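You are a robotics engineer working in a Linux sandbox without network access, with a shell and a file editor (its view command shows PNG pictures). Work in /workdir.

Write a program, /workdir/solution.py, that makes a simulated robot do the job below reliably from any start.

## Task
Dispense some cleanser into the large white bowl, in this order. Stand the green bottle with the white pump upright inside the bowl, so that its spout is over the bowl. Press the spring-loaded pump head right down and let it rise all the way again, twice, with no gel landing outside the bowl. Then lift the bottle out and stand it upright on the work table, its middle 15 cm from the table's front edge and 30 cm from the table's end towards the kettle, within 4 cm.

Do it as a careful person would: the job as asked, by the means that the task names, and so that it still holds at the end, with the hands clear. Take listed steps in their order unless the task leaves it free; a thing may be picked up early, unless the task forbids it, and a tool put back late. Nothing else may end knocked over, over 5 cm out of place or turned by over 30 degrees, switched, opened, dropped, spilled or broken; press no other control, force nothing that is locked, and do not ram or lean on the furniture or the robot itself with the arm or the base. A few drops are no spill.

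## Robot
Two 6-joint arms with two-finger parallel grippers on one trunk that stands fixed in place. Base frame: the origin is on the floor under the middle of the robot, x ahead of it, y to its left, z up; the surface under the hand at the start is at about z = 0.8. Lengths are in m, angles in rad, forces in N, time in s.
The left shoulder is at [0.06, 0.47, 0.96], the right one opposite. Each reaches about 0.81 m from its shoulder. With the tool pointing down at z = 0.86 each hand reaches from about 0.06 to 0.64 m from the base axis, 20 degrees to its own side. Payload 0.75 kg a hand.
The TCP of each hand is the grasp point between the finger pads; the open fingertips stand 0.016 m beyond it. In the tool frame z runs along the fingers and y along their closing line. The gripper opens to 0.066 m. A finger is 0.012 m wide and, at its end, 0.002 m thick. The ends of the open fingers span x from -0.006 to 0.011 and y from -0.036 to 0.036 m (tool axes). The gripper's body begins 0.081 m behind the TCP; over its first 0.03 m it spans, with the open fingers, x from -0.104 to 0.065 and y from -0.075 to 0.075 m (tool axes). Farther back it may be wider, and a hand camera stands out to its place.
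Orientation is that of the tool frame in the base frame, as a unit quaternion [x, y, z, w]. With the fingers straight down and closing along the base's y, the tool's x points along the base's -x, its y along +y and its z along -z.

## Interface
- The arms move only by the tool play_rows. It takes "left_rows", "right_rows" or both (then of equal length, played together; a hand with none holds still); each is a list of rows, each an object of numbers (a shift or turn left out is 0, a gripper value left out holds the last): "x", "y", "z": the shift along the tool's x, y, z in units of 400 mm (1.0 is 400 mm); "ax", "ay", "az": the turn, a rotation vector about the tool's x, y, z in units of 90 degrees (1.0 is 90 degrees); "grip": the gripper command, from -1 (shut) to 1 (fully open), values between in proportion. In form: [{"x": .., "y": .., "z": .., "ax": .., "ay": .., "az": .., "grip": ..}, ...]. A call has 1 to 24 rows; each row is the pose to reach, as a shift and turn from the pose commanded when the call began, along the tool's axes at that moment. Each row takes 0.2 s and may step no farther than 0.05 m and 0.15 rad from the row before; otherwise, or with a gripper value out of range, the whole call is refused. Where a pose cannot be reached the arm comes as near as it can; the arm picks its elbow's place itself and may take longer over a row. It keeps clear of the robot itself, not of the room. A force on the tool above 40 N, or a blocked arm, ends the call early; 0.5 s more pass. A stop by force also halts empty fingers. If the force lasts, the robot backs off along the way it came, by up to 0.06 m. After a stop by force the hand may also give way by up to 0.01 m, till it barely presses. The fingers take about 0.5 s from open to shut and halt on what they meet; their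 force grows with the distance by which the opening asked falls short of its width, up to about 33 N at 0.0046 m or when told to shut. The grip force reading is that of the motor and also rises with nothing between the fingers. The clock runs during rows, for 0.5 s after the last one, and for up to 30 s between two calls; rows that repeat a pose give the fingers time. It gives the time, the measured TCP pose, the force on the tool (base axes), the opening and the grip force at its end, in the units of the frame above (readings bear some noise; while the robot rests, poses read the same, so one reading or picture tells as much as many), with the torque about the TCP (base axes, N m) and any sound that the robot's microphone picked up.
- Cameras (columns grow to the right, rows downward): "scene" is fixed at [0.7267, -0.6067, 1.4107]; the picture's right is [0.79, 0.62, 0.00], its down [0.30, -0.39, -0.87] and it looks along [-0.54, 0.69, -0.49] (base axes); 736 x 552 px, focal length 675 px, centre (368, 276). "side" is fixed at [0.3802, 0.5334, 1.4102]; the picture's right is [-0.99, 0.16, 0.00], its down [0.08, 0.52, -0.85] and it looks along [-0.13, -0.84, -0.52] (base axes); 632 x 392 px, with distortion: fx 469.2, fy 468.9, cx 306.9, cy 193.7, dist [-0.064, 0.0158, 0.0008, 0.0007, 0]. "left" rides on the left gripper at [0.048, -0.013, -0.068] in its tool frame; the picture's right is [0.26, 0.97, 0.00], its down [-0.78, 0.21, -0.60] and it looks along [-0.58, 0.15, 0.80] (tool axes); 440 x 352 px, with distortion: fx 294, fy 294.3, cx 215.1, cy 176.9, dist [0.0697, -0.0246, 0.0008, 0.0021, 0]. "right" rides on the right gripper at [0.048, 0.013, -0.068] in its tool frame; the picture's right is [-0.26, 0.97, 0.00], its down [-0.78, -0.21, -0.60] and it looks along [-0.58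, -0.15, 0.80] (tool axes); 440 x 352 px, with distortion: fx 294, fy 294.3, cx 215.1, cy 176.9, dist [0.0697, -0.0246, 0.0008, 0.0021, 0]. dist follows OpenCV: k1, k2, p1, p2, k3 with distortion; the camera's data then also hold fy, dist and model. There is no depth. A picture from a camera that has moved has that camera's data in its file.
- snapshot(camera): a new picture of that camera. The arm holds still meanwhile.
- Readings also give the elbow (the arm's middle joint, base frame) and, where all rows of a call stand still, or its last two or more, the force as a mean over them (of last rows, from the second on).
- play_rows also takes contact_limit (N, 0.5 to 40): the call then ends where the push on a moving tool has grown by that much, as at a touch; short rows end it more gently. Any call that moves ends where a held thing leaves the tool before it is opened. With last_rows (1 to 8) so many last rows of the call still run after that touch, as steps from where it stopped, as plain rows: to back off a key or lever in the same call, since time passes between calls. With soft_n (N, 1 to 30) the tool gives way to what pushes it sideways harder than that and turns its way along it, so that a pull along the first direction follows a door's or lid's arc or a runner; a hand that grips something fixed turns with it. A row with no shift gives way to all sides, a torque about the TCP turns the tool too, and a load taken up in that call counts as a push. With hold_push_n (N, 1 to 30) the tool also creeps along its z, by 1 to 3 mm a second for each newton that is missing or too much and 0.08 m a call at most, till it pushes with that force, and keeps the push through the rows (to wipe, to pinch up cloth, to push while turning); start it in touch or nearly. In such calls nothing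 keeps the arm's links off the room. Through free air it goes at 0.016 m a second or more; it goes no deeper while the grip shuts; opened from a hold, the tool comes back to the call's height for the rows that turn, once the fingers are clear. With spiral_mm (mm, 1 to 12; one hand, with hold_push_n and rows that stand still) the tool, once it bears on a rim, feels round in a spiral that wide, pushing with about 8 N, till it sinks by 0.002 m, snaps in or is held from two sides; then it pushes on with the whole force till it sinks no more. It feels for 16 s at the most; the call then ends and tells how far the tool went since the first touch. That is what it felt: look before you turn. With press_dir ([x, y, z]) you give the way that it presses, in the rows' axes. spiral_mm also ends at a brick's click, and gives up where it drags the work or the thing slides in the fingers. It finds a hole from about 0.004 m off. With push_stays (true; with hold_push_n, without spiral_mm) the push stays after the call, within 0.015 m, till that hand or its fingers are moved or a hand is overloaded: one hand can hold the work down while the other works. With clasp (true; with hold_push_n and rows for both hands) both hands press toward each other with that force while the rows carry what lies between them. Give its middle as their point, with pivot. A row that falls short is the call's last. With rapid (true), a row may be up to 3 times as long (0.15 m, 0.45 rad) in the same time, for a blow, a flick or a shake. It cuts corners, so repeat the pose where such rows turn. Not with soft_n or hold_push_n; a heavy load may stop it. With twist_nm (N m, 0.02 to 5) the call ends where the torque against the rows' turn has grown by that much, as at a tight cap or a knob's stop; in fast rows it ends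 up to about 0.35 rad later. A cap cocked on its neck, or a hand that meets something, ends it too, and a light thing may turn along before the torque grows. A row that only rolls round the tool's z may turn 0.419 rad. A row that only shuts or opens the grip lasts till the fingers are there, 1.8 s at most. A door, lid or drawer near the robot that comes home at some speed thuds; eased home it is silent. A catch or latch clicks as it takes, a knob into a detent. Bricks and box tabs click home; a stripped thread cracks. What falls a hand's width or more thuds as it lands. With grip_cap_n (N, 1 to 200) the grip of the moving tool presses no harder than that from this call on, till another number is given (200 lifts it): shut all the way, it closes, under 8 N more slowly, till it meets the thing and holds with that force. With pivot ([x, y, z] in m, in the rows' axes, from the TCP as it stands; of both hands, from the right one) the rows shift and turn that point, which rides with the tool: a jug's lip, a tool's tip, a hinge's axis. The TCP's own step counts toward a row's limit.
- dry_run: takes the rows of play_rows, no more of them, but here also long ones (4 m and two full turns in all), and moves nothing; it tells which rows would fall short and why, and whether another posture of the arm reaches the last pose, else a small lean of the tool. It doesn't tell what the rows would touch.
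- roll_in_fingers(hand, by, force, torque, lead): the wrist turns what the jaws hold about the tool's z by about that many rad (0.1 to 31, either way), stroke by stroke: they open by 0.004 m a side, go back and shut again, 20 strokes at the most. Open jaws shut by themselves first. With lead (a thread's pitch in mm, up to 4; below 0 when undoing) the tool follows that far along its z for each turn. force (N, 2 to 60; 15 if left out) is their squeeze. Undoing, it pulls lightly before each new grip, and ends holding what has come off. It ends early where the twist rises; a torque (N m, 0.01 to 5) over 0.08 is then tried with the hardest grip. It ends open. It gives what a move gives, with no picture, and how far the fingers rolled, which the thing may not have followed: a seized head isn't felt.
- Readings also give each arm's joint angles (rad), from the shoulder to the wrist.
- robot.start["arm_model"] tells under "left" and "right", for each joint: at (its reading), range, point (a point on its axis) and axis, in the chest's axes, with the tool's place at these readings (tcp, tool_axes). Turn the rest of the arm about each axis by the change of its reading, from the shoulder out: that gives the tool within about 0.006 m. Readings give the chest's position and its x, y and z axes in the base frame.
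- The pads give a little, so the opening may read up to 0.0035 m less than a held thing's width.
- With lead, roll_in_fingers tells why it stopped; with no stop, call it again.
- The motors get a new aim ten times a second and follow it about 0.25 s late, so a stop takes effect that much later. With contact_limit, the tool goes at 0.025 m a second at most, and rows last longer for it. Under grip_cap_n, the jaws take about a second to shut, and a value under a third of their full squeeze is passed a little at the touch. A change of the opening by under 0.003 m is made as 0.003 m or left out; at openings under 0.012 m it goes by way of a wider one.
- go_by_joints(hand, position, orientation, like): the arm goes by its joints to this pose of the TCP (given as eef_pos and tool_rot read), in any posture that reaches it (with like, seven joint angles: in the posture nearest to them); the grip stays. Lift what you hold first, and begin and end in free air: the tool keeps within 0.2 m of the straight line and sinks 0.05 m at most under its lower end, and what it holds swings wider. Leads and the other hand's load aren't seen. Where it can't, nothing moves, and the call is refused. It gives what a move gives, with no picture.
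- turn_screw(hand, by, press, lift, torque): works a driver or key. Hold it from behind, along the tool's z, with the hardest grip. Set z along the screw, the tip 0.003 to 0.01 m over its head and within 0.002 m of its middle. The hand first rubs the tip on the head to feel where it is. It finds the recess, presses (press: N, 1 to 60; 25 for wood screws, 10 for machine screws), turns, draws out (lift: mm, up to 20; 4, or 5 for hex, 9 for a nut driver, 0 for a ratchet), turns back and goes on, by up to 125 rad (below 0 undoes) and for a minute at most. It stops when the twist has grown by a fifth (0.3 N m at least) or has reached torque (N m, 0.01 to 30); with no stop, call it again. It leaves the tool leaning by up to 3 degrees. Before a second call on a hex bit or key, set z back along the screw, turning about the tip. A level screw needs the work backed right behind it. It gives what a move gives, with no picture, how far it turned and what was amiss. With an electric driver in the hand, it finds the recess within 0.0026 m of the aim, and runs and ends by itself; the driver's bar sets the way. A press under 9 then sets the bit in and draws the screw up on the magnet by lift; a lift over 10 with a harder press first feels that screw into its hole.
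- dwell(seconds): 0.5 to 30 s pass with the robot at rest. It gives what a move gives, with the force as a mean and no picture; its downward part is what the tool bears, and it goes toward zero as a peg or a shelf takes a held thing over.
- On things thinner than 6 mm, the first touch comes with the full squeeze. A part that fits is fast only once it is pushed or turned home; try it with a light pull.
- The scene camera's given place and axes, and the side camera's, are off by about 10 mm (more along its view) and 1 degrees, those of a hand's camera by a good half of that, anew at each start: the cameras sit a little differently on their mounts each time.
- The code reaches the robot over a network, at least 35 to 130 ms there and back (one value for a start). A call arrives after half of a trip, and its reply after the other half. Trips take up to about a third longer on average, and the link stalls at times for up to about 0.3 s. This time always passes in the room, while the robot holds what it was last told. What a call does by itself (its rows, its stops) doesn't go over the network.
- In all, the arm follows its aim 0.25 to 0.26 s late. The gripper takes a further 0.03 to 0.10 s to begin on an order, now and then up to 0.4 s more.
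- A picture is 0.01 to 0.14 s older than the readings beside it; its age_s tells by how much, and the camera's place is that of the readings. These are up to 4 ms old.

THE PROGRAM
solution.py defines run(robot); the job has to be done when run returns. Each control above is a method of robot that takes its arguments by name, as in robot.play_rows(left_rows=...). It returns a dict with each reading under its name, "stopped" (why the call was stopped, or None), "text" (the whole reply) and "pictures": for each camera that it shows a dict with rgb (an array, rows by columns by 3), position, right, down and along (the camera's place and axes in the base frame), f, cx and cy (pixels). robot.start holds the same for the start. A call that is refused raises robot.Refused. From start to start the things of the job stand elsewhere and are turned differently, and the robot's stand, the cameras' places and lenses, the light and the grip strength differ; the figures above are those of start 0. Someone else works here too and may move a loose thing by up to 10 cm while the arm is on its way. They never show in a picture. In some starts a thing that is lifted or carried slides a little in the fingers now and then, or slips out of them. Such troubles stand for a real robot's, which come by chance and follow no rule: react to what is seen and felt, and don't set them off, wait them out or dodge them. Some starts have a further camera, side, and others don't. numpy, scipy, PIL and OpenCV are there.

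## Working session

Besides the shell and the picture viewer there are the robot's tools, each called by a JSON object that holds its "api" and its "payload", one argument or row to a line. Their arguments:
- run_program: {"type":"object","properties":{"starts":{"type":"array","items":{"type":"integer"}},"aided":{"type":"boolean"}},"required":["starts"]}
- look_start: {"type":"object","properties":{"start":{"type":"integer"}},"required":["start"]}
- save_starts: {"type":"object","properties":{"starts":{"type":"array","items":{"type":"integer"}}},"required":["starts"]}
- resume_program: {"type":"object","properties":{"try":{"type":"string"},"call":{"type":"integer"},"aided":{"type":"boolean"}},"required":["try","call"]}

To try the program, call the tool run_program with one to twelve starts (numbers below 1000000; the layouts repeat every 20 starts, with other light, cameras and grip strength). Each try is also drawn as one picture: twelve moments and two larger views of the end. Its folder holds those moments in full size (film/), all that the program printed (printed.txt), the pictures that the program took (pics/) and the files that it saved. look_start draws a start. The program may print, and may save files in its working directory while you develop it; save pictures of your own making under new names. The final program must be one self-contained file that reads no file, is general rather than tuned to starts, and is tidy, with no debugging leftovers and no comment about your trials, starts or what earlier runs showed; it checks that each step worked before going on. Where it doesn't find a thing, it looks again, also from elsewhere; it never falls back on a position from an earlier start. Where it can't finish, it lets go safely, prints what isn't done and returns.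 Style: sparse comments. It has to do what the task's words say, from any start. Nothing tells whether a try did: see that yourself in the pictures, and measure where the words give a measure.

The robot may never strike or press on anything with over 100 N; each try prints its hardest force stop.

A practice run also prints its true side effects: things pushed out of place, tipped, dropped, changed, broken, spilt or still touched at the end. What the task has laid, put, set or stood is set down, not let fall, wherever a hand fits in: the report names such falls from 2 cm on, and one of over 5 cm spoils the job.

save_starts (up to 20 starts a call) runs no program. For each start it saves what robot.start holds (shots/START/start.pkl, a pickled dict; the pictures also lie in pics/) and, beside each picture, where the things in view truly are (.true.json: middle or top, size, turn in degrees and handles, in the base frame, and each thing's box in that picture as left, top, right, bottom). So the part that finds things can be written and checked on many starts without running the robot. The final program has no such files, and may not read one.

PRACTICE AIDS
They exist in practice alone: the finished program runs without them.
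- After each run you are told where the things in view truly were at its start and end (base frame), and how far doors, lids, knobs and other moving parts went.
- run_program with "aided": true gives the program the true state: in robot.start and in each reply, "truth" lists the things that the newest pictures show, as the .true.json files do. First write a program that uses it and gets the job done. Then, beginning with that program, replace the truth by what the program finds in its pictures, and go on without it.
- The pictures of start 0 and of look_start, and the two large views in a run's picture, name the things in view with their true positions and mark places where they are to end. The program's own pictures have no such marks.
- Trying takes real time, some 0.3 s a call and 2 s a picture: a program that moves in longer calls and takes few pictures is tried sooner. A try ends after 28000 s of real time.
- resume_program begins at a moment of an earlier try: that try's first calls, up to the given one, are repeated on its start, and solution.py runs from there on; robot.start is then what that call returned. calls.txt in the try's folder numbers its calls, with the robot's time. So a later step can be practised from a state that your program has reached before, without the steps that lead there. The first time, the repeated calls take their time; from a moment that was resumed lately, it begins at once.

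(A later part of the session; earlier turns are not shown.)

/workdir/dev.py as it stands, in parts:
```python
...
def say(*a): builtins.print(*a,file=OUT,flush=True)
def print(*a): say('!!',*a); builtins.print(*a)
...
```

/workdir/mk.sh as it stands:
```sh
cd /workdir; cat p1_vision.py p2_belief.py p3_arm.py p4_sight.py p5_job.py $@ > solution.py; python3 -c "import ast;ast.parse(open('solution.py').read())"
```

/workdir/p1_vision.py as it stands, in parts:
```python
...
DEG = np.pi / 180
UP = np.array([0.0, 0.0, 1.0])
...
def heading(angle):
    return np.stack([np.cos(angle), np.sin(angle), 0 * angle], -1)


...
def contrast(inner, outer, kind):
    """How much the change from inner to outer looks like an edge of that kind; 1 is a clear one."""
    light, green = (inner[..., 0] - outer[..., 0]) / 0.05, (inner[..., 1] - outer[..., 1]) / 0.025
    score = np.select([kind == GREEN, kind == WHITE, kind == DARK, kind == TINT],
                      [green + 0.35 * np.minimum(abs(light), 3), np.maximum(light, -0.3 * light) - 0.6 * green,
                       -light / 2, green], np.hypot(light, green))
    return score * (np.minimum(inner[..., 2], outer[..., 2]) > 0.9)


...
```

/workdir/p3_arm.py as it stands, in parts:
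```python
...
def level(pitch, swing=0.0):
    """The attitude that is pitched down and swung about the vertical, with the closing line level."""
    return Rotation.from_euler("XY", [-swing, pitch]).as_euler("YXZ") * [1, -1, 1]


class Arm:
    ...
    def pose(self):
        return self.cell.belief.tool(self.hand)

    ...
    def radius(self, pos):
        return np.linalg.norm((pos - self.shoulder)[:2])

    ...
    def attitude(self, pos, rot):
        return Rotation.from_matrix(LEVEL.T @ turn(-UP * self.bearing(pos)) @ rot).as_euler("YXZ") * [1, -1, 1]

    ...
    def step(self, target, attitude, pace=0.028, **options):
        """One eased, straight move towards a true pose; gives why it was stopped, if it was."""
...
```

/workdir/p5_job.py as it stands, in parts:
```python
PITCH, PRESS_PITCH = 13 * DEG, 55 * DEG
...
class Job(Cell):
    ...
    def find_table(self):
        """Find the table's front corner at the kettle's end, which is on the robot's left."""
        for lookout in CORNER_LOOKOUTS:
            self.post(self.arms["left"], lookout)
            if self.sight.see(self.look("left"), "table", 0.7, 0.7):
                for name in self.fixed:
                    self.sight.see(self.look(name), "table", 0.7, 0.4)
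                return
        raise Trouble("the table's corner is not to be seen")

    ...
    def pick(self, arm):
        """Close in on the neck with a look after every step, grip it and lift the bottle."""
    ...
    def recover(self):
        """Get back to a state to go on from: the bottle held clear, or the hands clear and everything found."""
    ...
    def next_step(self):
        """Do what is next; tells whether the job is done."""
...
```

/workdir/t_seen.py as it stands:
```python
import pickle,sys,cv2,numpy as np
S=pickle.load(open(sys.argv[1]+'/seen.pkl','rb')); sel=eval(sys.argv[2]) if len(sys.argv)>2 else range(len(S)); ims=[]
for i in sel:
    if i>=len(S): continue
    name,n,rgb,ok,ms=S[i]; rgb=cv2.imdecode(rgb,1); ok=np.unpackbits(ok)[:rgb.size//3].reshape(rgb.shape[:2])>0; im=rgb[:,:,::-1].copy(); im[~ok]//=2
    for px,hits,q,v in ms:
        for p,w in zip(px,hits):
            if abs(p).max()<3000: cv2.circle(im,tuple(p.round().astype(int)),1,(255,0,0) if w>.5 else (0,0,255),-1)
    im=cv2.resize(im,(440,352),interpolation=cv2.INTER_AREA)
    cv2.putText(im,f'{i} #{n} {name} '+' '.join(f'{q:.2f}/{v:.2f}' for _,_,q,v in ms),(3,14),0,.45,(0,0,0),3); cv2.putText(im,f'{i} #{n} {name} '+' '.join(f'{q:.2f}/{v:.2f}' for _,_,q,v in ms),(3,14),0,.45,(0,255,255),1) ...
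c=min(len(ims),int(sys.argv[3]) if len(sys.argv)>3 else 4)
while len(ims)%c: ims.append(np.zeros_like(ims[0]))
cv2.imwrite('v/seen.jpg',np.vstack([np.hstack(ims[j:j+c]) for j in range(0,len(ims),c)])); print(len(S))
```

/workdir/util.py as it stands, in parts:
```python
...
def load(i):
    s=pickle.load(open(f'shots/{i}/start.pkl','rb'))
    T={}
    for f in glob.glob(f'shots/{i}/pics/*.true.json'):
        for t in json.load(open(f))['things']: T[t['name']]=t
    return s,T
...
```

{"api": "run_program", "payload": {
  "starts": [0,10,7],
  "aided": true
}}

```text
start 0: the program ran to its end; ended at 397 s after 319 calls; force stops 0; side effects: none; picture: runs/010_start0/film.png
truly, at the start (base frame, m): cleanser bottle middle [0.46, 0.009, 0.871], turned 15.0 degrees; splash bowl middle [0.388, -0.221, 0.833], turned -65.0 degrees; cleanser pump middle [0.468, 0.011, 0.975], slid to -0.0 (shut 0.0, open 0.013); work table top [0.608, -0.269, 0.8], turned 180.0 degrees; timer dial middle [0.555, -0.165, 0.837], turned to 0.0 degrees (shut 0.0, open 180.0); wind-up timer middle [0.555, -0.165, 0.814], turned -90.0 degrees
truly, at the end (base frame, m): cleanser bottle middle [0.346, 0.031, 0.871], turned 29.0 degrees; splash bowl middle [0.388, -0.221, 0.833], turned -65.0 degrees; cleanser pump middle [0.353, 0.034, 0.976], slid to -0.0 (shut 0.0, open 0.013); work table top [0.608, -0.269, 0.8], turned 180.0 degrees; timer dial middle [0.555, -0.165, 0.837], turned to 0.0 degrees (shut 0.0, open 180.0); wind-up timer middle [0.555, -0.165, 0.814], turned -90.0 degrees; measuring jug middle [0.61, 0.24, 0.872], turned -80.0 degrees; bottle cap middle [0.75, -0.11, 0.932], turned -90.0 degrees; dosing cup middle [0.745, 0.12, 0.835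], turned 180.0 degrees; tea splash bottle middle [0.75, -0.11, 0.867], turned -90.0 degrees
truly, parts that move: cleanser pump slides from 0 (shut) to 13 (open) mm: -0 at the start, -0 to 13 on the way, -0 at the end; timer dial turns from 0 (shut) to 180 (open) degrees: 0 at the start, 0 to 0 on the way, 0 at the end; work table brush drawer slides from 0 (shut) to 328 (open) mm: 0 at the start, 0 to 0 on the way, 0 at the end
Trouble: the bottle is not where it was
Trouble: the bottle is not where it was
Trouble: the bottle is not where it was
Trouble: the bottle is not where it was
Trouble: the bottle is not where it was
Not done

start 10: the program ran to its end; ended at 178 s after 97 calls; force stops 0; side effects: none; picture: runs/010_start10/film.png
truly, at the start (base frame, m): cleanser bottle middle [0.528, 0.055, 0.871], turned -96.0 degrees; splash bowl middle [0.368, -0.069, 0.833], turned 19.0 degrees; cleanser pump middle [0.527, 0.046, 0.975], slid to -0.0 (shut 0.0, open 0.013); work table top [0.658, -0.219, 0.8], turned -180.0 degrees
truly, at the end (base frame, m): cleanser bottle middle [0.528, 0.055, 0.871], turned -96.0 degrees; splash bowl middle [0.368, -0.069, 0.833], turned 19.0 degrees; cleanser pump middle [0.527, 0.046, 0.975], slid to -0.0 (shut 0.0, open 0.013); work table top [0.658, -0.219, 0.8], turned -180.0 degrees
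truly, parts that move: cleanser pump slides from 0 (shut) to 13 (open) mm: -0 at the start, -0 to -0 on the way, -0 at the end
Trouble: the table's corner is not to be seen
Trouble: the table's corner is not to be seen
Trouble: the table's corner is not to be seen
Trouble: the table's corner is not to be seen
Trouble: the table's corner is not to be seen
Not done

start 7: the program ran to its end; ended at 64 s after 41 calls; force stops 5, the hardest at 40 N; side effects: cleanser is still touched; picture: runs/010_start7/film.png
truly, at the start (base frame, m): cleanser bottle middle [0.573, 0.088, 0.871], turned 61.0 degrees; splash bowl middle [0.465, -0.191, 0.833], turned 157.0 degrees; cleanser pump middle [0.577, 0.095, 0.975], slid to -0.0 (shut 0.0, open 0.013); work table top [0.708, -0.169, 0.8], turned 180.0 degrees
truly, at the end (base frame, m): cleanser bottle middle [0.557, 0.063, 0.878], turned 61.0 degrees; splash bowl middle [0.465, -0.191, 0.833], turned 157.0 degrees; cleanser pump middle [0.583, 0.093, 0.975], slid to -0.0 (shut 0.0, open 0.013); work table top [0.708, -0.169, 0.8], turned 180.0 degrees; timer dial middle [0.655, -0.065, 0.837], turned to 0.0 degrees (shut 0.0, open 180.0); wind-up timer middle [0.655, -0.065, 0.814], turned -90.0 degrees; bottle cap middle [0.85, -0.01, 0.932], turned -90.0 degrees; work table brush drawer middle [0.525, 0.23, 0.689], slid to 0.0 (shut 0.0, open 0.328); tea splash bottle middle [0.85, -0.01, 0.867], turned -90.0 degrees; measuring jug middle [0.71, 0.34, 0.872], turned -80.0 degrees; dosing cup middle [0.845, 0.22, 0.835], turned 180.0 degrees; face sponge middle [0.885, 0.115, 0.812]; work table mask drawer middle [0.525, -0.169, 0.689], slid to -0.0 (shut 0.0, open 0.328); mask practice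 form middle [0.725, -0.225, 0.838], turned 180.0 degrees; folded paper tissue middle [0.852, 0.385, 0.8], its own corners [[0.894, 0.481, 0.8], [0.894, 0.481, 0.801], [0.901, 0.291, 0.801], [0.901, 0.291, 0.8]], 53% lying open
truly, parts that move: cleanser pump slides from 0 (shut) to 13 (open) mm: -0 at the start, -0 to -0 on the way, -0 at the end; timer dial turns from 0 (shut) to 180 (open) degrees: 0 at the start, 0 to 0 on the way, 0 at the end; work table mask drawer slides from 0 (shut) to 328 (open) mm: -0 at the start, -0 to -0 on the way, -0 at the end; work table brush drawer slides from 0 (shut) to 328 (open) mm: 0 at the start, 0 to 0 on the way, 0 at the end
Trouble: the right hand was stopped: stopped in row 5 (right hand): the force on the tool passed its limit at
Trouble: the right hand was stopped: stopped in row 4 (right hand): the force on the tool passed its limit at
Trouble: the right hand was stopped: stopped in row 4 (right hand): the force on the tool passed its limit at
Trouble: the right hand was stopped: stopped in row 3 (right hand): the force on the tool passed its limit at
Trouble: the right hand was stopped: stopped in row 4 (right hand): the force on the tool passed its limit at
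Not done
```

```bash
cd /workdir && sed -n 1,200p runs/010_start7/dev.txt | cut -c1-150 | grep -A45 "== pick" | head -48; grep -n -B3 '!!' runs/010_start0/dev.txt | cut -c1-170; grep table runs/010_start10/dev.txt | head -5
```

```text
== pick
#16 34 r d321 [ 462.8  -23.2 1011.8] [45. -0. -1.] q [0.  0.6] F [-10. -10.  -0.] 0.066  [0.573, 0.088, 0.871] 0 -0.0
#17 36 r d0 [ 463.7  -22.7 1012.1] [45. -0. -1.] q [0.  0.6] F [-8. -7.  1.] 0.066  [0.573, 0.088, 0.871] 0 -0.0
     see [11] right bottle q0.85 v0.74 mis1 [572.6  90.3 799.6] [0. 0.] spout 63
#19 38 r d69 [493.2   9.4 963.2] [22.  0.  0.] q [-0.  -0.2] F [4. 2. 7.] 0.066  [0.573, 0.088, 0.871] 0 -0.0
     see [12] right bottle q0.91 v0.55 mis0 [572.7  89.9 799.7] [0. 0.] spout 63
#21 40 r d34 [510.9  24.7 935.9] [13.  0.  0.] q [ 0.  -0.4] F [-10. -13.   4.] 0.066  [0.573, 0.088, 0.871] 0 -0.0
     see [13] right bottle q0.90 v0.56 mis2 [572.5  89.1 799.9] [0. 0.] spout 63
#23 42 r d0 [512.1  24.8 935.5] [13.  0.  0.] q [ 0.  -0.4] F [ -9. -10.   4.] 0.048  [0.573, 0.088, 0.871] 0 -0.0
#24 43 r d43 [542.7  57.  942.3] [13.  1. -0.] q [-0.  -0.3] F [-16. -14.   2.] 0.048  [0.573, 0.088, 0.871] 0 -0.0
     see [14] right bottle q0.89 v0.52 mis1 [572.1  88.7 799.8] [0. 0.] spout 63
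#26 45 r d26 [562.3  74.7 940.7] [13.  0. -0.] q [-0.  -0.2] F [-18. -17.   3.] 0.048  [0.573, 0.088, 0.871] 0 -0.0
     see [15] right bottle q0.85 v0.52 mis0 [572.   88.6 799.9] [0. 0.] spout 63
#28 47 r d20 [575.9  90.5 941. ] [13.  0.  0.] q [ 0.  -0.1] F [-18. -21.   2.] 0.048  [0.573, 0.088, 0.871] 0 -0.0
     see [16] right bottle q0.81 v0.38 mis0 [572.   88.5 799.9] [0. 0.] spout 63
#30 49 r d0 [575.3  92.3 941.5] [13.  0. -0.] q [ 0.  -0.1] F [-17. -15.   3.] 0.0278  [0.573, 0.088, 0.871] 0 -0.0
     see [17] right bottle q0.77 v0.31 mis1 [572.1  88.3 799.6] [0.2 0. ] inhand [ 4.2 -0.  -5.4] [ -0.3 -12.6]
#32 52 r d100 [577.7  93.1 959.1] [19. -0.  0.] q [-0.   0.1] F [ 16.  16. -20.] 0.0278  [0.572, 0.086, 0.889] 3 -0.0
#33 53 r d82 [578.9  94.  966.5] [19. -0.  0.] q [-0.   0.2] F [5. 3. 0.] 0.0278 stopped in row 5 (right hand): the force on the tool passed its limit
!! Trouble: the right hand was stopped: stopped in row 5 (right hand): the force on the tool passed its limit at
== recover
#34 55 r d84 [ 580.4   92.9 1034.2] [20. -1.  0.] q [-0.   0.4] F [-14. -16. -11.] 0.0278  [0.573, 0.084, 0.965] 4 -0.0
== put_in_bowl
#35 56 r d301 [ 579.4   91.  1008.2] [23. -0.  0.] q [-0.   0.4] F [-20. -21.  -7.] 0.0278 stopped in row 4 (right hand): the force on the tool passed
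!! Trouble: the right hand was stopped: stopped in row 4 (right hand): the force on the tool passed its limit at
== recover
#36 58 r d40 [ 580.2   90.9 1049.6] [22. -0.  0.] q [0.  0.6] F [-21. -20.  -8.] 0.0278  [0.571, 0.08, 0.98] 6 -0.0
== put_in_bowl
#37 59 r d299 [580.4  90.7 987.5] [27. -0.  0.] q [0.  0.5] F [-20. -21.  -7.] 0.0278 stopped in row 4 (right hand): the force on the tool passed its 
!! Trouble: the right hand was stopped: stopped in row 4 (right hand): the force on the tool passed its limit at
== recover
#38 60 r d58 [ 580.8   89.6 1023.1] [27. -1.  0.] q [0.  0.7] F [-10. -11.  -3.] 0.0278  [0.567, 0.074, 0.955] 11 -0.0
== put_in_bowl
#39 62 r d298 [578.5  88.6 953.7] [32. -0.  0.] q [0.  0.6] F [-20. -22.  -5.] 0.0276 stopped in row 3 (right hand): the force on the tool passed its 
!! Trouble: the right hand was stopped: stopped in row 3 (right hand): the force on the tool passed its limit at
== recover
#40 63 r d88 [577.9  87.2 975.8] [33. -0.  0.] q [0.  0.7] F [-9. -8. -3.] 0.0274  [0.56, 0.066, 0.912] 16 -0.0
== put_in_bowl
#41 64 r d302 [575.5  84.4 939.5] [35. -1.  0.] q [0.  0.7] F [-22. -21.  -1.] 0.0276 stopped in row 4 (right hand): the force on the tool passed its 
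!! Trouble: the right hand was stopped: stopped in row 4 (right hand): the force on the tool passed its limit at
!! Not done
14-     see [9] right bottle q0.91 v0.68 mis1 [459.9   6.6 800.1] [ 0. -0.] spout 12
15-#14 28 r d79 [383.9 -79.5 957.3] [22. -0.  0.] q [ 0.  -0.4] F [1. 1. 7.] 0.0661  [0.506, -0.005, 0.871] 0 -0.0
16-     MISS [10] right bottle q0.06 v0.57 mis-1 [459.9   6.6 800.1] [ 0. -0.] spout 12
17:!! Trouble: the bottle is not where it was
--
186-     see [57] right bottle q0.88 v0.43 mis0 [379.7  91.1 801.7] [0.1 0. ] spout 33
187-#165 204 r d91 [337.5  18.1 934.7] [14.  0.  1.] q [ 0.  -0.6] F [ 7. 13. -7.] 0.0479  [0.342, 0.029, 0.871] 0 -0.0
188-     MISS [58] right bottle q0.13 v0.56 mis-1 [379.7  91.1 801.7] [0.1 0. ] spout 33
189:!! Trouble: the bottle is not where it was
--
244-     see [75] right bottle q0.90 v0.43 mis1 [380.1  91.8 801.3] [0.1 0. ] spout 69
245-#216 271 r d91 [337.5  18.5 934. ] [14.  0.  0.] q [ 0.  -0.6] F [ 9. 12. -9.] 0.0479  [0.353, 0.046, 0.871] 0 -0.0
246-     MISS [76] right bottle q0.10 v0.57 mis-1 [380.1  91.8 801.3] [0.1 0. ] spout 69
247:!! Trouble: the bottle is not where it was
--
302-     see [93] right bottle q0.90 v0.45 mis0 [378.6  92.3 801.5] [0.1 0.1] spout 66
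303-#267 334 r d90 [337.2  18.9 934.4] [14.  0.  0.] q [ 0.  -0.6] F [ 7. 13. -6.] 0.0479  [0.343, 0.031, 0.871] 0 -0.0
304-     MISS [94] right bottle q0.14 v0.55 mis-1 [378.6  92.3 801.5] [0.1 0.1] spout 66
305:!! Trouble: the bottle is not where it was
--
360-     see [111] right bottle q0.89 v0.42 mis1 [380.3  91.8 801.4] [0.1 0.1] spout 69
361-#318 396 r d91 [338.2  18.9 935.7] [14.  0.  0.] q [ 0.  -0.6] F [ 6. 12. -6.] 0.0479  [0.344, 0.029, 0.873] 4 -0.0
362-     MISS [112] right bottle q0.13 v0.57 mis-1 [380.3  91.8 801.4] [0.1 0.1] spout 69
363:!! Trouble: the bottle is not where it was
364:!! Not done
== find_table
     MISS [6] left table q0.42 v1.00 mis-1 [300.  430.  799.5]  
     MISS [7] left table q0.46 v1.00 mis-1 [300.  430.  799.5]  
     MISS [8] left table q0.30 v1.00 mis-1 [300.  430.  799.5]  
!! Trouble: the table's corner is not to be seen
```

View /workdir/runs/010_start7/film.png

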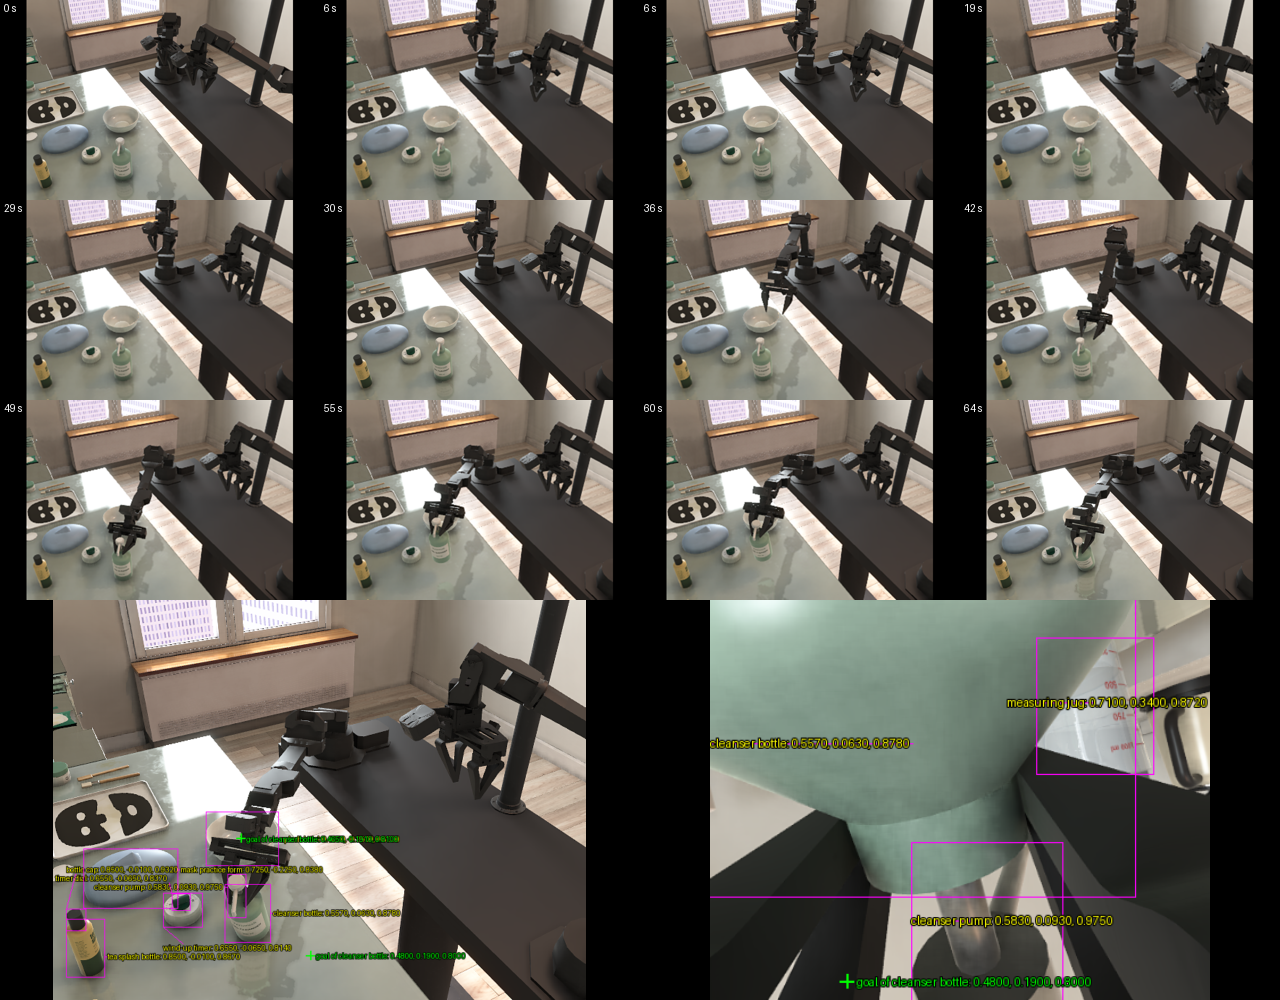

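```bash
cd /workdir && sed -n 170,188p runs/010_start0/dev.txt | cut -c1-150; python3 - <<'E'
import pickle,numpy as np
s,L=pickle.load(open('runs/010_start7/log.pkl','rb'))
for i in (27,29,31,32,33,34): print(i+1,L[i]['right_joint angles'],L[i]['right_moment'])
print(L[31]['text'][:900]); print(L[32]['stopped'])
E
python3 t_seen.py runs/010_start10 "[6,7,8]" 3; cp v/seen.jpg v/a.jpg; python3 t_seen.py runs/010_start0 "[6,57,58]" 3; python3 -c "
import cv2,numpy as np; cv2.imwrite('v/seen.jpg',np.vstack([cv2.imread('v/a.jpg'),cv2.imread('v/seen.jpg')]))"
```

```text
     see [53] right bottle q0.86 v0.37 mis0 [384.1  88.5 916.6] [-1.7 -0.7] inhand [ 3.5 -0.1 -5. ] [  0.2 -14.2]
#151 192 r d75 [382.4  97.  989.3] [14.  0.  0.] q [-0.  -0.3] F [0. 2. 3.] 0.0276  [0.379, 0.094, 0.917] 1 -0.0
     see [54] right bottle q0.87 v0.36 mis0 [380.4  93.3 847.9] [-0.1 -0.4] inhand [ 3.6 -0.1 -5.1] [  0.2 -14.2]
== set_down
#153 194 r d34 [381.8  94.2 954.9] [14. -0.  1.] q [ 0.  -0.4] F [0. 2. 3.] 0.028  [0.378, 0.09, 0.883] 0 -0.0
     see [55] right bottle q0.89 v0.37 mis0 [379.2  89.3 813.8] [0.1 0.1] inhand [ 3.6 -0.1 -5.1] [  0.2 -14.3]
#155 195 r d4 [381.9  94.6 951. ] [14.  0.  0.] q [ 0.  -0.4] F [-1.  3.  3.] 0.0276  [0.378, 0.091, 0.879] 0 -0.0
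#156 196 r d4 [381.7  94.8 946.5] [14.  0.  0.] q [ 0.  -0.4] F [1. 2. 3.] 0.0276  [0.378, 0.091, 0.875] 0 -0.0
#157 196 r d4 [381.7  94.6 942.9] [14.  0.  0.] q [ 0.  -0.4] F [-1.  1.  3.] 0.0276  [0.378, 0.09, 0.871] 0 -0.0
#158 197 r d4 [382.   95.  942.9] [14.  0.  0.] q [ 0.  -0.4] F [-1. -3.  6.] 0.028  [0.378, 0.091, 0.871] 0 -0.0
#159 198 r d4 [382.3  95.6 942.8] [13.  0.  0.] q [ 0.  -0.4] F [-1. -2.  7.] 0.028  [0.379, 0.091, 0.871] 0 -0.0
#160 199 r d7 [382.3  95.6 942.8] [13.  0.  0.] q [ 0.  -0.4] F [-2. -2.  1.] 0.0276  [0.379, 0.091, 0.871] 0 -0.0
     see [56] right bottle q0.88 v0.37 mis1 [380.4  91.4 801.8] [-0.  -0.2] inhand [ 3.5 -0.1 -5. ] [  0.3 -13.6]
== let_go
#162 200 r d0 [382.2  95.6 942.5] [14.  0.  0.] q [ 0.  -0.4] F [0. 1. 2.] 0.036  [0.379, 0.091, 0.871] 0 -0.0
#163 202 r d0 [382.2  95.5 942.2] [14.  0.  0.] q [ 0.  -0.4] F [0. 2. 2.] 0.0479  [0.379, 0.091, 0.871] 0 -0.0
     see [57] right bottle q0.88 v0.43 mis0 [379.7  91.1 801.7] [0.1 0. ] spout 33
#165 204 r d91 [337.5  18.1 934.7] [14.  0.  1.] q [ 0.  -0.6] F [ 7. 13. -7.] 0.0479  [0.342, 0.029, 0.871] 0 -0.0
     MISS [58] right bottle q0.13 v0.56 mis-1 [379.7  91.1 801.7] [0.1 0. ] spout 33
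28 [0.819, 0.969, 0.0, 0.911, 0.016, -0.099, -0.019] [0.24, -0.33, 0.03]
30 [0.822, 0.972, 0.0, 0.904, 0.035, -0.098, -0.047] [-0.07, -0.01, -0.05]
32 [0.822, 0.965, 0.0, 0.785, -0.016, 0.138, 0.01] [0.37, -0.28, 0.01]
33 [0.822, 0.963, 0.0, 0.768, -0.03, 0.15, 0.023] [0.3, -0.15, 0.02]
34 [0.822, 0.951, 0.0, 0.546, -0.014, 0.41, 0.007] [0.26, -0.35, -0.02]
35 [0.82, 0.955, 0.0, 0.604, -0.005, 0.389, 0.0] [0.15, -0.29, -0.01]
clock: 52.0
left_eef_pos: [0.2219, 0.2517, 1.1776]
left_tool_rot: [0.083, 0.996, 0.032, -0.024]
left_contact_force: [-2.1, 2.6, -1.9]
left_moment: [0.13, 0.03, 0.03]
left_opening: 0.066
left_grip_force: 0.1
left_joint angles: [0.937, -0.166, 0.0, 1.358, -0.005, 2.032, 0.768]
left_elbow: [0.0652, 0.4629, 1.2661]
right_eef_pos: [0.5814, 0.0903, 0.9662]
right_tool_rot: [-0.324, 0.742, 0.232, 0.539]
right_contact_force: [16.2, 16.0, -20.5]
right_moment: [0.37, -0.28, 0.01]
right_opening: 0.0278
right_grip_force: 30.2
right_joint angles: [0.822, 0.965, 0.0, 0.785, -0.016, 0.138, 0.01]
right_elbow: [0.2509, -0.265, 1.082]
right joints allow a turn about the tool's z of: [3.142, -3.142]
chest position: [0.0001, -0.0001, 0.96]
chest axes: [[1.0, 0.0, -0.0001], [0.0, 1.0, 0.0], [0.0001, 0.0, 1.0]]
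stopped in row 5 (right hand): the force on the tool passed its limit at 40 N (the readings are from after the stop); the commanded pose is now the measured one
53
113
```

View /workdir/v/seen.jpg

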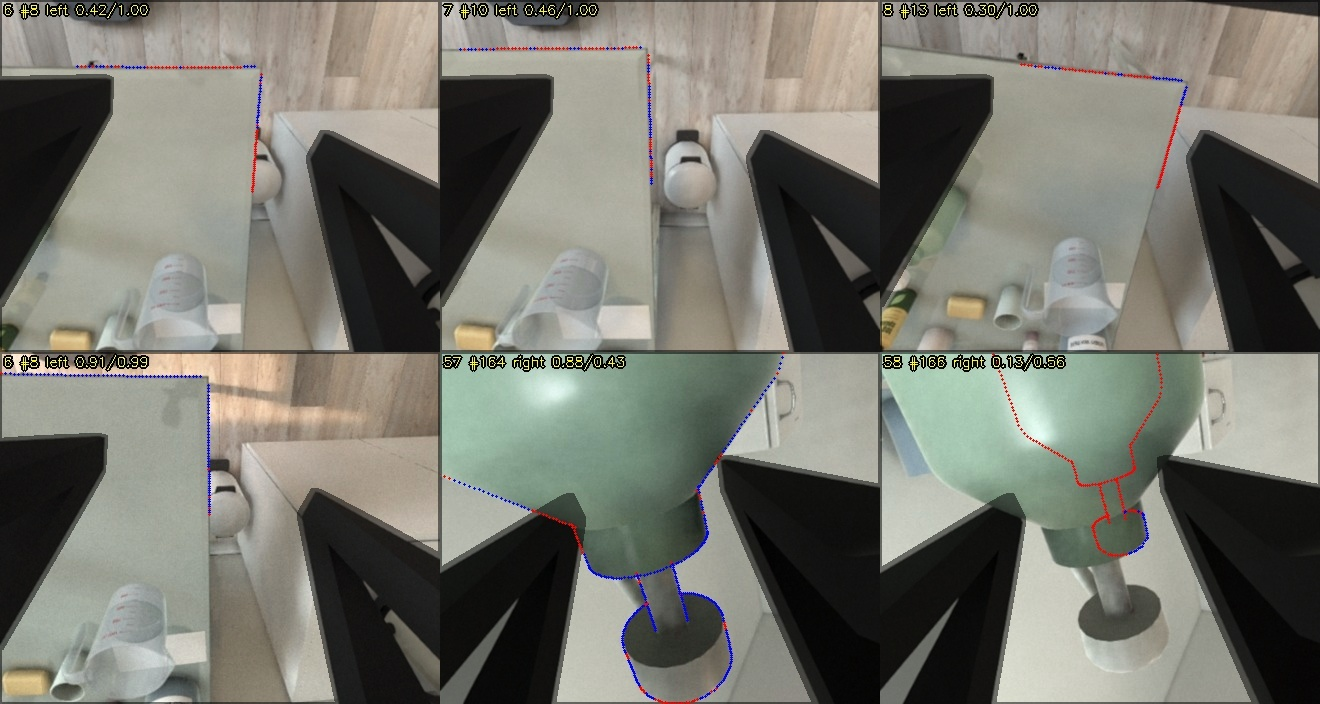

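```bash
cd /workdir && python3 - <<'E'
s=open('p1_vision.py').read()
s=s.replace("-light / 2, green], np.hypot","-light / 2, 1.6 * green + 0.15 * np.minimum(abs(light), 2)], np.hypot")
open('p1_vision.py','w').write(s)
s=open('p5_job.py').read()
s=s.replace('"table", 0.7, 0.7)','"table", 0.5, 0.7)')
open('p5_job.py','w').write(s)
E
cat > e5.py <<'E'


def run(robot):
    j=Job(robot); j.next_step(); R=j.arms['right']
    for _ in range(3):
        try: j.pick(R); break
        except Trouble as t: say('!!',t); j.recover()
    home=j.home; be=60*DEG
    def at(r,z): return R.shoulder*[1,1,0]+r*heading(be)+UP*z
    def go(tag,r,z):
        s=R.step(at(r,z),level(PITCH),.015); p=R.pose()[1]; F=np.array(j.readings['right_contact_force'])
        say('EXP',tag,r,'dr %.0f dz %.0f'%((R.radius(p)-r)*1000,(p[2]-z)*1000),'pitch %.0f'%np.degrees(R.attitude(p,R.pose()[0])[0]),'Fr %.0f Fz %.0f'%(F@heading(be),F[2]),'STOP' if s else ''); return s or abs(p[2]-z)>.04
    go('in',.6,1.04)
    for r in (.66,.69,.72,.74,.76):
        if any(go(*a) for a in (('out',r,1.05),('down',r,.975),('up',r,1.05),('back',.6,1.05))): break
    else: pass
    say('EXP end')
E
sh mk.sh e5.py dev.py
```

```text
(no output)
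```

{"api": "run_program", "payload": {
  "starts": [0,20,2,4,19],
  "aided": true
}}

```text
start 0: the program ran to its end; ended at 83 s after 55 calls; force stops 0; side effects: cleanser is still touched; picture: runs/011_start0/film.png
truly, at the start (base frame, m): cleanser bottle middle [0.46, 0.009, 0.871], turned 15.0 degrees; splash bowl middle [0.388, -0.221, 0.833], turned -65.0 degrees; cleanser pump middle [0.468, 0.011, 0.975], slid to -0.0 (shut 0.0, open 0.013); work table top [0.608, -0.269, 0.8], turned 180.0 degrees; timer dial middle [0.555, -0.165, 0.837], turned to 0.0 degrees (shut 0.0, open 180.0); wind-up timer middle [0.555, -0.165, 0.814], turned -90.0 degrees
truly, at the end (base frame, m): cleanser bottle middle [0.401, 0.122, 0.937], turned 31.0 degrees; splash bowl middle [0.388, -0.221, 0.833], turned -65.0 degrees; cleanser pump middle [0.409, 0.127, 1.041], slid to -0.0 (shut 0.0, open 0.013); work table top [0.608, -0.269, 0.8], turned 180.0 degrees; measuring jug middle [0.61, 0.24, 0.872], turned -80.0 degrees; timer dial middle [0.555, -0.165, 0.837], turned to 0.0 degrees (shut 0.0, open 180.0); wind-up timer middle [0.555, -0.165, 0.814], turned -90.0 degrees; dosing cup middle [0.745, 0.12, 0.835], turned 180.0 degrees; bottle cap middle [0.75, -0.11, 0.932], turned -90.0 degrees; folded paper tissue middle [0.752, 0.285, 0.8], its own corners [[0.794, 0.381, 0.8], [0.794, 0.381, 0.801], [0.801, 0.191, 0.801], [0.801, 0.191, 0.8]], 53% lying open; face sponge middle [0.785, 0.015, 0.812]; tea splash bottle middle [0.75, -0.11, 0.867], turned -90.0 degrees
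truly, parts that move: cleanser pump slides from 0 (shut) to 13 (open) mm: -0 at the start, -0 to -0 on the way, -0 at the end; timer dial turns from 0 (shut) to 180 (open) degrees: 0 at the start, 0 to 0 on the way, 0 at the end; work table brush drawer slides from 0 (shut) to 328 (open) mm: 0 at the start, 0 to 0 on the way, 0 at the end

start 20: the program ran to its end; ended at 54 s after 37 calls; force stops 0; side effects: cleanser is still touched; picture: runs/011_start20/film.png
truly, at the start (base frame, m): cleanser bottle middle [0.46, 0.009, 0.871], turned 15.0 degrees; splash bowl middle [0.388, -0.221, 0.833], turned -65.0 degrees; cleanser pump middle [0.468, 0.011, 0.975], slid to -0.0 (shut 0.0, open 0.013); work table top [0.608, -0.269, 0.8], turned 180.0 degrees; timer dial middle [0.555, -0.165, 0.837], turned to 0.0 degrees (shut 0.0, open 180.0); wind-up timer middle [0.555, -0.165, 0.814], turned -90.0 degrees
truly, at the end (base frame, m): cleanser bottle middle [0.396, 0.126, 0.939], turned 24.0 degrees; splash bowl middle [0.388, -0.221, 0.833], turned -65.0 degrees; cleanser pump middle [0.404, 0.132, 1.043], slid to -0.0 (shut 0.0, open 0.013); work table top [0.608, -0.269, 0.8], turned 180.0 degrees; measuring jug middle [0.61, 0.24, 0.872], turned -80.0 degrees; timer dial middle [0.555, -0.165, 0.837], turned to 0.0 degrees (shut 0.0, open 180.0); wind-up timer middle [0.555, -0.165, 0.814], turned -90.0 degrees; dosing cup middle [0.745, 0.12, 0.835], turned 180.0 degrees; bottle cap middle [0.75, -0.11, 0.932], turned -90.0 degrees; folded paper tissue middle [0.752, 0.285, 0.8], its own corners [[0.794, 0.381, 0.8], [0.794, 0.381, 0.801], [0.801, 0.191, 0.801], [0.801, 0.191, 0.8]], 53% lying open; face sponge middle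 [0.785, 0.015, 0.812]
truly, parts that move: cleanser pump slides from 0 (shut) to 13 (open) mm: -0 at the start, -0 to -0 on the way, -0 at the end; timer dial turns from 0 (shut) to 180 (open) degrees: 0 at the start, 0 to 0 on the way, 0 at the end; work table brush drawer slides from 0 (shut) to 328 (open) mm: 0 at the start, 0 to 0 on the way, 0 at the end

start 2: the program ran to its end; ended at 53 s after 39 calls; force stops 0; side effects: cleanser is still touched; picture: runs/011_start2/film.png
truly, at the start (base frame, m): cleanser bottle middle [0.432, 0.011, 0.871], turned -17.0 degrees; splash bowl middle [0.351, -0.15, 0.833], turned 89.0 degrees; cleanser pump middle [0.44, 0.008, 0.975], slid to -0.0 (shut 0.0, open 0.013); work table top [0.608, -0.269, 0.8], turned 180.0 degrees; timer dial middle [0.555, -0.165, 0.837], turned to 0.0 degrees (shut 0.0, open 180.0); wind-up timer middle [0.555, -0.165, 0.814], turned -90.0 degrees
truly, at the end (base frame, m): cleanser bottle middle [0.397, 0.122, 0.937], turned -10.0 degrees; splash bowl middle [0.351, -0.15, 0.833], turned 89.0 degrees; cleanser pump middle [0.407, 0.122, 1.041], slid to -0.0 (shut 0.0, open 0.013); work table top [0.608, -0.269, 0.8], turned 180.0 degrees; measuring jug middle [0.61, 0.24, 0.872], turned -80.0 degrees; work table brush drawer middle [0.425, 0.13, 0.689], slid to 0.0 (shut 0.0, open 0.328); timer dial middle [0.555, -0.165, 0.837], turned to 0.0 degrees (shut 0.0, open 180.0); wind-up timer middle [0.555, -0.165, 0.814], turned -90.0 degrees; dosing cup middle [0.745, 0.12, 0.835], turned 180.0 degrees; bottle cap middle [0.75, -0.11, 0.932], turned -90.0 degrees; folded paper tissue middle [0.752, 0.285, 0.8], its own corners [[0.794, 0.381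, 0.8], [0.794, 0.381, 0.801], [0.801, 0.191, 0.801], [0.801, 0.191, 0.8]], 53% lying open; face sponge middle [0.785, 0.015, 0.812]; tea splash bottle middle [0.75, -0.11, 0.867], turned -90.0 degrees
truly, parts that move: cleanser pump slides from 0 (shut) to 13 (open) mm: -0 at the start, -0 to -0 on the way, -0 at the end; timer dial turns from 0 (shut) to 180 (open) degrees: 0 at the start, 0 to 0 on the way, 0 at the end; work table mask drawer slides from 0 (shut) to 328 (open) mm: -0 at the start, -0 to -0 on the way, -0 at the end; work table brush drawer slides from 0 (shut) to 328 (open) mm: 0 at the start, 0 to 0 on the way, 0 at the end

start 4: the program ran to its end; ended at 62 s after 42 calls; force stops 0; side effects: cleanser is still touched; picture: runs/011_start4/film.png
truly, at the start (base frame, m): cleanser bottle middle [0.495, -0.02, 0.871], turned -35.0 degrees; splash bowl middle [0.393, -0.221, 0.833], turned 108.0 degrees; cleanser pump middle [0.502, -0.025, 0.975], slid to -0.0 (shut 0.0, open 0.013); work table top [0.658, -0.269, 0.8], turned 180.0 degrees; timer dial middle [0.605, -0.165, 0.837], turned to 0.0 degrees (shut 0.0, open 180.0); wind-up timer middle [0.605, -0.165, 0.814], turned -90.0 degrees
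truly, at the end (base frame, m): cleanser bottle middle [0.417, 0.147, 0.938], turned -22.0 degrees; splash bowl middle [0.393, -0.221, 0.833], turned 108.0 degrees; cleanser pump middle [0.426, 0.145, 1.042], slid to -0.0 (shut 0.0, open 0.013); work table top [0.658, -0.269, 0.8], turned 180.0 degrees; measuring jug middle [0.66, 0.24, 0.872], turned -80.0 degrees; work table brush drawer middle [0.475, 0.13, 0.689], slid to 0.0 (shut 0.0, open 0.328); timer dial middle [0.605, -0.165, 0.837], turned to 0.0 degrees (shut 0.0, open 180.0); dosing cup middle [0.795, 0.12, 0.835], turned 180.0 degrees; wind-up timer middle [0.605, -0.165, 0.814], turned -90.0 degrees; folded paper tissue middle [0.802, 0.285, 0.8], its own corners [[0.844, 0.381, 0.8], [0.844, 0.381, 0.801], [0.851, 0.191, 0.801], [0.851, 0.191, 0.8]], 53% lying open
truly, parts that move: cleanser pump slides from 0 (shut) to 13 (open) mm: -0 at the start, -0 to -0 on the way, -0 at the end; timer dial turns from 0 (shut) to 180 (open) degrees: 0 at the start, 0 to 0 on the way, 0 at the end; work table brush drawer slides from 0 (shut) to 328 (open) mm: 0 at the start, 0 to 0 on the way, 0 at the end

start 19: the program ran to its end; ended at 64 s after 45 calls; force stops 0; side effects: cleanser is still touched; picture: runs/011_start19/film.png
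truly, at the start (base frame, m): cleanser bottle middle [0.489, -0.02, 0.871], turned -39.0 degrees; splash bowl middle [0.434, -0.309, 0.833], turned -42.0 degrees; cleanser pump middle [0.496, -0.025, 0.975], slid to -0.0 (shut 0.0, open 0.013); work table top [0.658, -0.269, 0.8], turned -180.0 degrees; timer dial middle [0.605, -0.165, 0.837], turned to 0.0 degrees (shut 0.0, open 180.0); wind-up timer middle [0.605, -0.165, 0.814], turned -90.0 degrees
truly, at the end (base frame, m): cleanser bottle middle [0.404, 0.135, 0.905], turned -26.0 degrees; splash bowl middle [0.434, -0.309, 0.833], turned -42.0 degrees; cleanser pump middle [0.414, 0.136, 1.009], slid to -0.0 (shut 0.0, open 0.013); work table top [0.658, -0.269, 0.8], turned -180.0 degrees; measuring jug middle [0.66, 0.24, 0.872], turned -80.0 degrees; work table brush drawer middle [0.475, 0.13, 0.689], slid to 0.0 (shut 0.0, open 0.328); timer dial middle [0.605, -0.165, 0.837], turned to 0.0 degrees (shut 0.0, open 180.0); wind-up timer middle [0.605, -0.165, 0.814], turned -90.0 degrees; dosing cup middle [0.795, 0.12, 0.835], turned 180.0 degrees; folded paper tissue middle [0.802, 0.285, 0.8], its own corners [[0.844, 0.382, 0.8], [0.844, 0.382, 0.801], [0.851, 0.192, 0.801], [0.851, 0.192, 0.8]], 53% lying open
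truly, parts that move: cleanser pump slides from 0 (shut) to 13 (open) mm: -0 at the start, -0 to -0 on the way, -0 at the end; timer dial turns from 0 (shut) to 180 (open) degrees: 0 at the start, 0 to 0 on the way, 0 at the end; work table brush drawer slides from 0 (shut) to 328 (open) mm: 0 at the start, 0 to 0 on the way, 0 at the end
```

```bash
cd /workdir && for s in 0 20 2 4 19; do echo "-- $s"; grep -E "EXP|!!" runs/011_start$s/dev.txt | sed 's/EXP //' | tr '\n' '|'; echo; done; tail -12 runs/011_start19/dev.txt | cut -c1-150; python3 - <<'E'
import pickle,numpy as np
s,L=pickle.load(open('runs/011_start0/log.pkl','rb'))
for e in L[-9:]: print(e['right_joint angles'],e['right_contact_force'],e['right_eef_pos'])
E
```

```text
-- 0
!! the bottle is not where it was|in 0.6 dr -0 dz 7 pitch 12 Fr 21 Fz -6 |out 0.66 dr -7 dz 23 pitch 11 Fr -19 Fz -6 |down 0.66 dr 3 dz 6 pitch 13 Fr 2 Fz 3 |up 0.66 dr 0 dz -38 pitch 16 Fr 2 Fz -14 |back 0.6 dr 1 dz 8 pitch 12 Fr 19 Fz -6 |out 0.69 dr -6 dz 25 pitch 10 Fr -22 Fz -5 |down 0.69 dr 3 dz 6 pitch 13 Fr 2 Fz 3 |up 0.69 dr 2 dz -41 pitch 16 Fr 3 Fz -14 |end|
-- 20
in 0.6 dr 3 dz 5 pitch 12 Fr 19 Fz -9 |out 0.66 dr -8 dz 24 pitch 11 Fr -19 Fz -5 |down 0.66 dr 4 dz 6 pitch 13 Fr 2 Fz 3 |up 0.66 dr 2 dz -39 pitch 16 Fr 1 Fz -14 |back 0.6 dr 0 dz 8 pitch 12 Fr 20 Fz -6 |out 0.69 dr -8 dz 24 pitch 11 Fr -21 Fz -6 |down 0.69 dr 4 dz 7 pitch 12 Fr 2 Fz 3 |up 0.69 dr 1 dz -41 pitch 17 Fr 2 Fz -14 |end|
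-- 2
in 0.6 dr 0 dz 6 pitch 12 Fr 19 Fz -7 |out 0.66 dr -7 dz 22 pitch 11 Fr -21 Fz -6 |down 0.66 dr 5 dz 7 pitch 12 Fr 3 Fz 2 |up 0.66 dr 1 dz -39 pitch 17 Fr 1 Fz -14 |back 0.6 dr 1 dz 10 pitch 12 Fr 21 Fz -5 |out 0.69 dr -6 dz 22 pitch 11 Fr -23 Fz -6 |down 0.69 dr 4 dz 6 pitch 13 Fr -5 Fz 1 |up 0.69 dr 0 dz -41 pitch 16 Fr 2 Fz -15 |end|
-- 4
in 0.6 dr -1 dz 6 pitch 12 Fr 19 Fz -7 |out 0.66 dr -6 dz 21 pitch 11 Fr -18 Fz -5 |down 0.66 dr 4 dz 6 pitch 12 Fr 3 Fz 3 |up 0.66 dr 1 dz -37 pitch 16 Fr 1 Fz -12 |back 0.6 dr 1 dz 9 pitch 12 Fr 19 Fz -6 |out 0.69 dr -6 dz 23 pitch 11 Fr -20 Fz -6 |down 0.69 dr 4 dz 4 pitch 13 Fr 2 Fz 2 |up 0.69 dr 2 dz -38 pitch 16 Fr 1 Fz -12 |back 0.6 dr 0 dz 9 pitch 12 Fr 20 Fz -5 |out 0.72 dr -5 dz 24 pitch 11 Fr -23 Fz -5 |down 0.72 dr 2 dz 5 pitch 12 Fr 2 Fz 2 |up 0.72 dr 2 dz -43 pitch 16 Fr 1 Fz -13 |end|
-- 19
in 0.6 dr -3 dz 6 pitch 12 Fr 17 Fz -8 |out 0.66 dr -6 dz 22 pitch 11 Fr -19 Fz -5 |down 0.66 dr 4 dz 5 pitch 13 Fr -0 Fz 3 |up 0.66 dr 1 dz -37 pitch 16 Fr 2 Fz -13 |back 0.6 dr 0 dz 10 pitch 12 Fr 20 Fz -6 |out 0.69 dr -7 dz 25 pitch 11 Fr -22 Fz -6 |down 0.69 dr 5 dz 3 pitch 12 Fr 3 Fz 2 |up 0.69 dr 0 dz -40 pitch 16 Fr 1 Fz -14 |back 0.6 dr 2 dz 11 pitch 12 Fr 20 Fz -6 |out 0.72 dr -5 dz 23 pitch 10 Fr -25 Fz -6 |down 0.72 dr 3 dz 6 pitch 12 Fr 2 Fz 2 |up 0.72 dr 1 dz -69 pitch 19 Fr 20 Fz -20 |end|
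EXP down 0.69 dr 5 dz 3 pitch 12 Fr 3 Fz 2 
#41 56 r d72 [ 403.7  128.5 1010.2] [16.  0.  0.] q [-0.  -0.1] F [  2.   1. -14.] 0.0252  [0.39, 0.112, 0.933] 0 -0.0
EXP up 0.69 dr 0 dz -40 pitch 16 Fr 1 Fz -14 
#42 58 r d99 [ 360.4   51.  1060.9] [12.  0.  0.] q [ 0.  -0.2] F [ 9. 18. -6.] 0.0252  [0.349, 0.039, 0.983] 4 -0.0
EXP back 0.6 dr 2 dz 11 pitch 12 Fr 20 Fz -6 
#43 60 r d119 [ 417.6  149.1 1072.6] [10.  0.  0.] q [0.1 0. ] F [-14. -20.  -6.] 0.0252  [0.408, 0.138, 0.994] 5 -0.0
EXP out 0.72 dr -5 dz 23 pitch 10 Fr -25 Fz -6 
#44 62 r d98 [422.2 155.2 981.1] [12. -0. -0.] q [ 0.  -0.2] F [0. 2. 2.] 0.0252  [0.41, 0.143, 0.903] 3 -0.0
EXP down 0.72 dr 3 dz 6 pitch 12 Fr 2 Fz 2 
#45 64 r d69 [419.3 155.3 980.7] [19.  0.  0.] q [0. 0.] F [ 10.  17. -20.] 0.0252  [0.404, 0.135, 0.905] 3 -0.0
EXP up 0.72 dr 1 dz -69 pitch 19 Fr 20 Fz -20 
EXP end
[0.777, 0.538, 0.0, 1.363, -0.049, -0.096, 0.126] [3.4, 1.1, -13.9] [0.5463, 0.0096, 1.044]
[1.04, 0.279, 0.0, 1.785, 0.033, -0.276, 0.031] [9.9, 18.6, -6.5] [0.3646, 0.046, 1.047]
[1.042, 0.408, 0.0, 1.503, -0.002, -0.148, 0.08] [-10.7, -15.8, -5.6] [0.3892, 0.0938, 1.0738]
[1.042, 0.565, 0.0, 1.546, 0.002, -0.314, 0.084] [-0.3, 2.4, 2.7] [0.3944, 0.1021, 0.9818]
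[1.038, 0.501, 0.0, 1.503, 0.01, -0.14, 0.079] [0.7, 2.0, -13.6] [0.3954, 0.0984, 1.012]
[1.035, 0.265, 0.0, 1.761, -0.021, -0.232, 0.101] [10.7, 16.1, -6.0] [0.365, 0.0468, 1.058]
[1.037, 0.51, 0.0, 1.33, -0.021, -0.08, 0.105] [-10.6, -19.1, -5.1] [0.4079, 0.1188, 1.0758]
[1.04, 0.658, 0.0, 1.379, 0.033, -0.237, 0.056] [2.0, 0.6, 3.1] [0.4121, 0.1269, 0.9811]
[1.04, 0.604, 0.0, 1.33, 0.028, -0.07, 0.051] [2.2, 2.4, -13.8] [0.4099, 0.1261, 1.0093]
```

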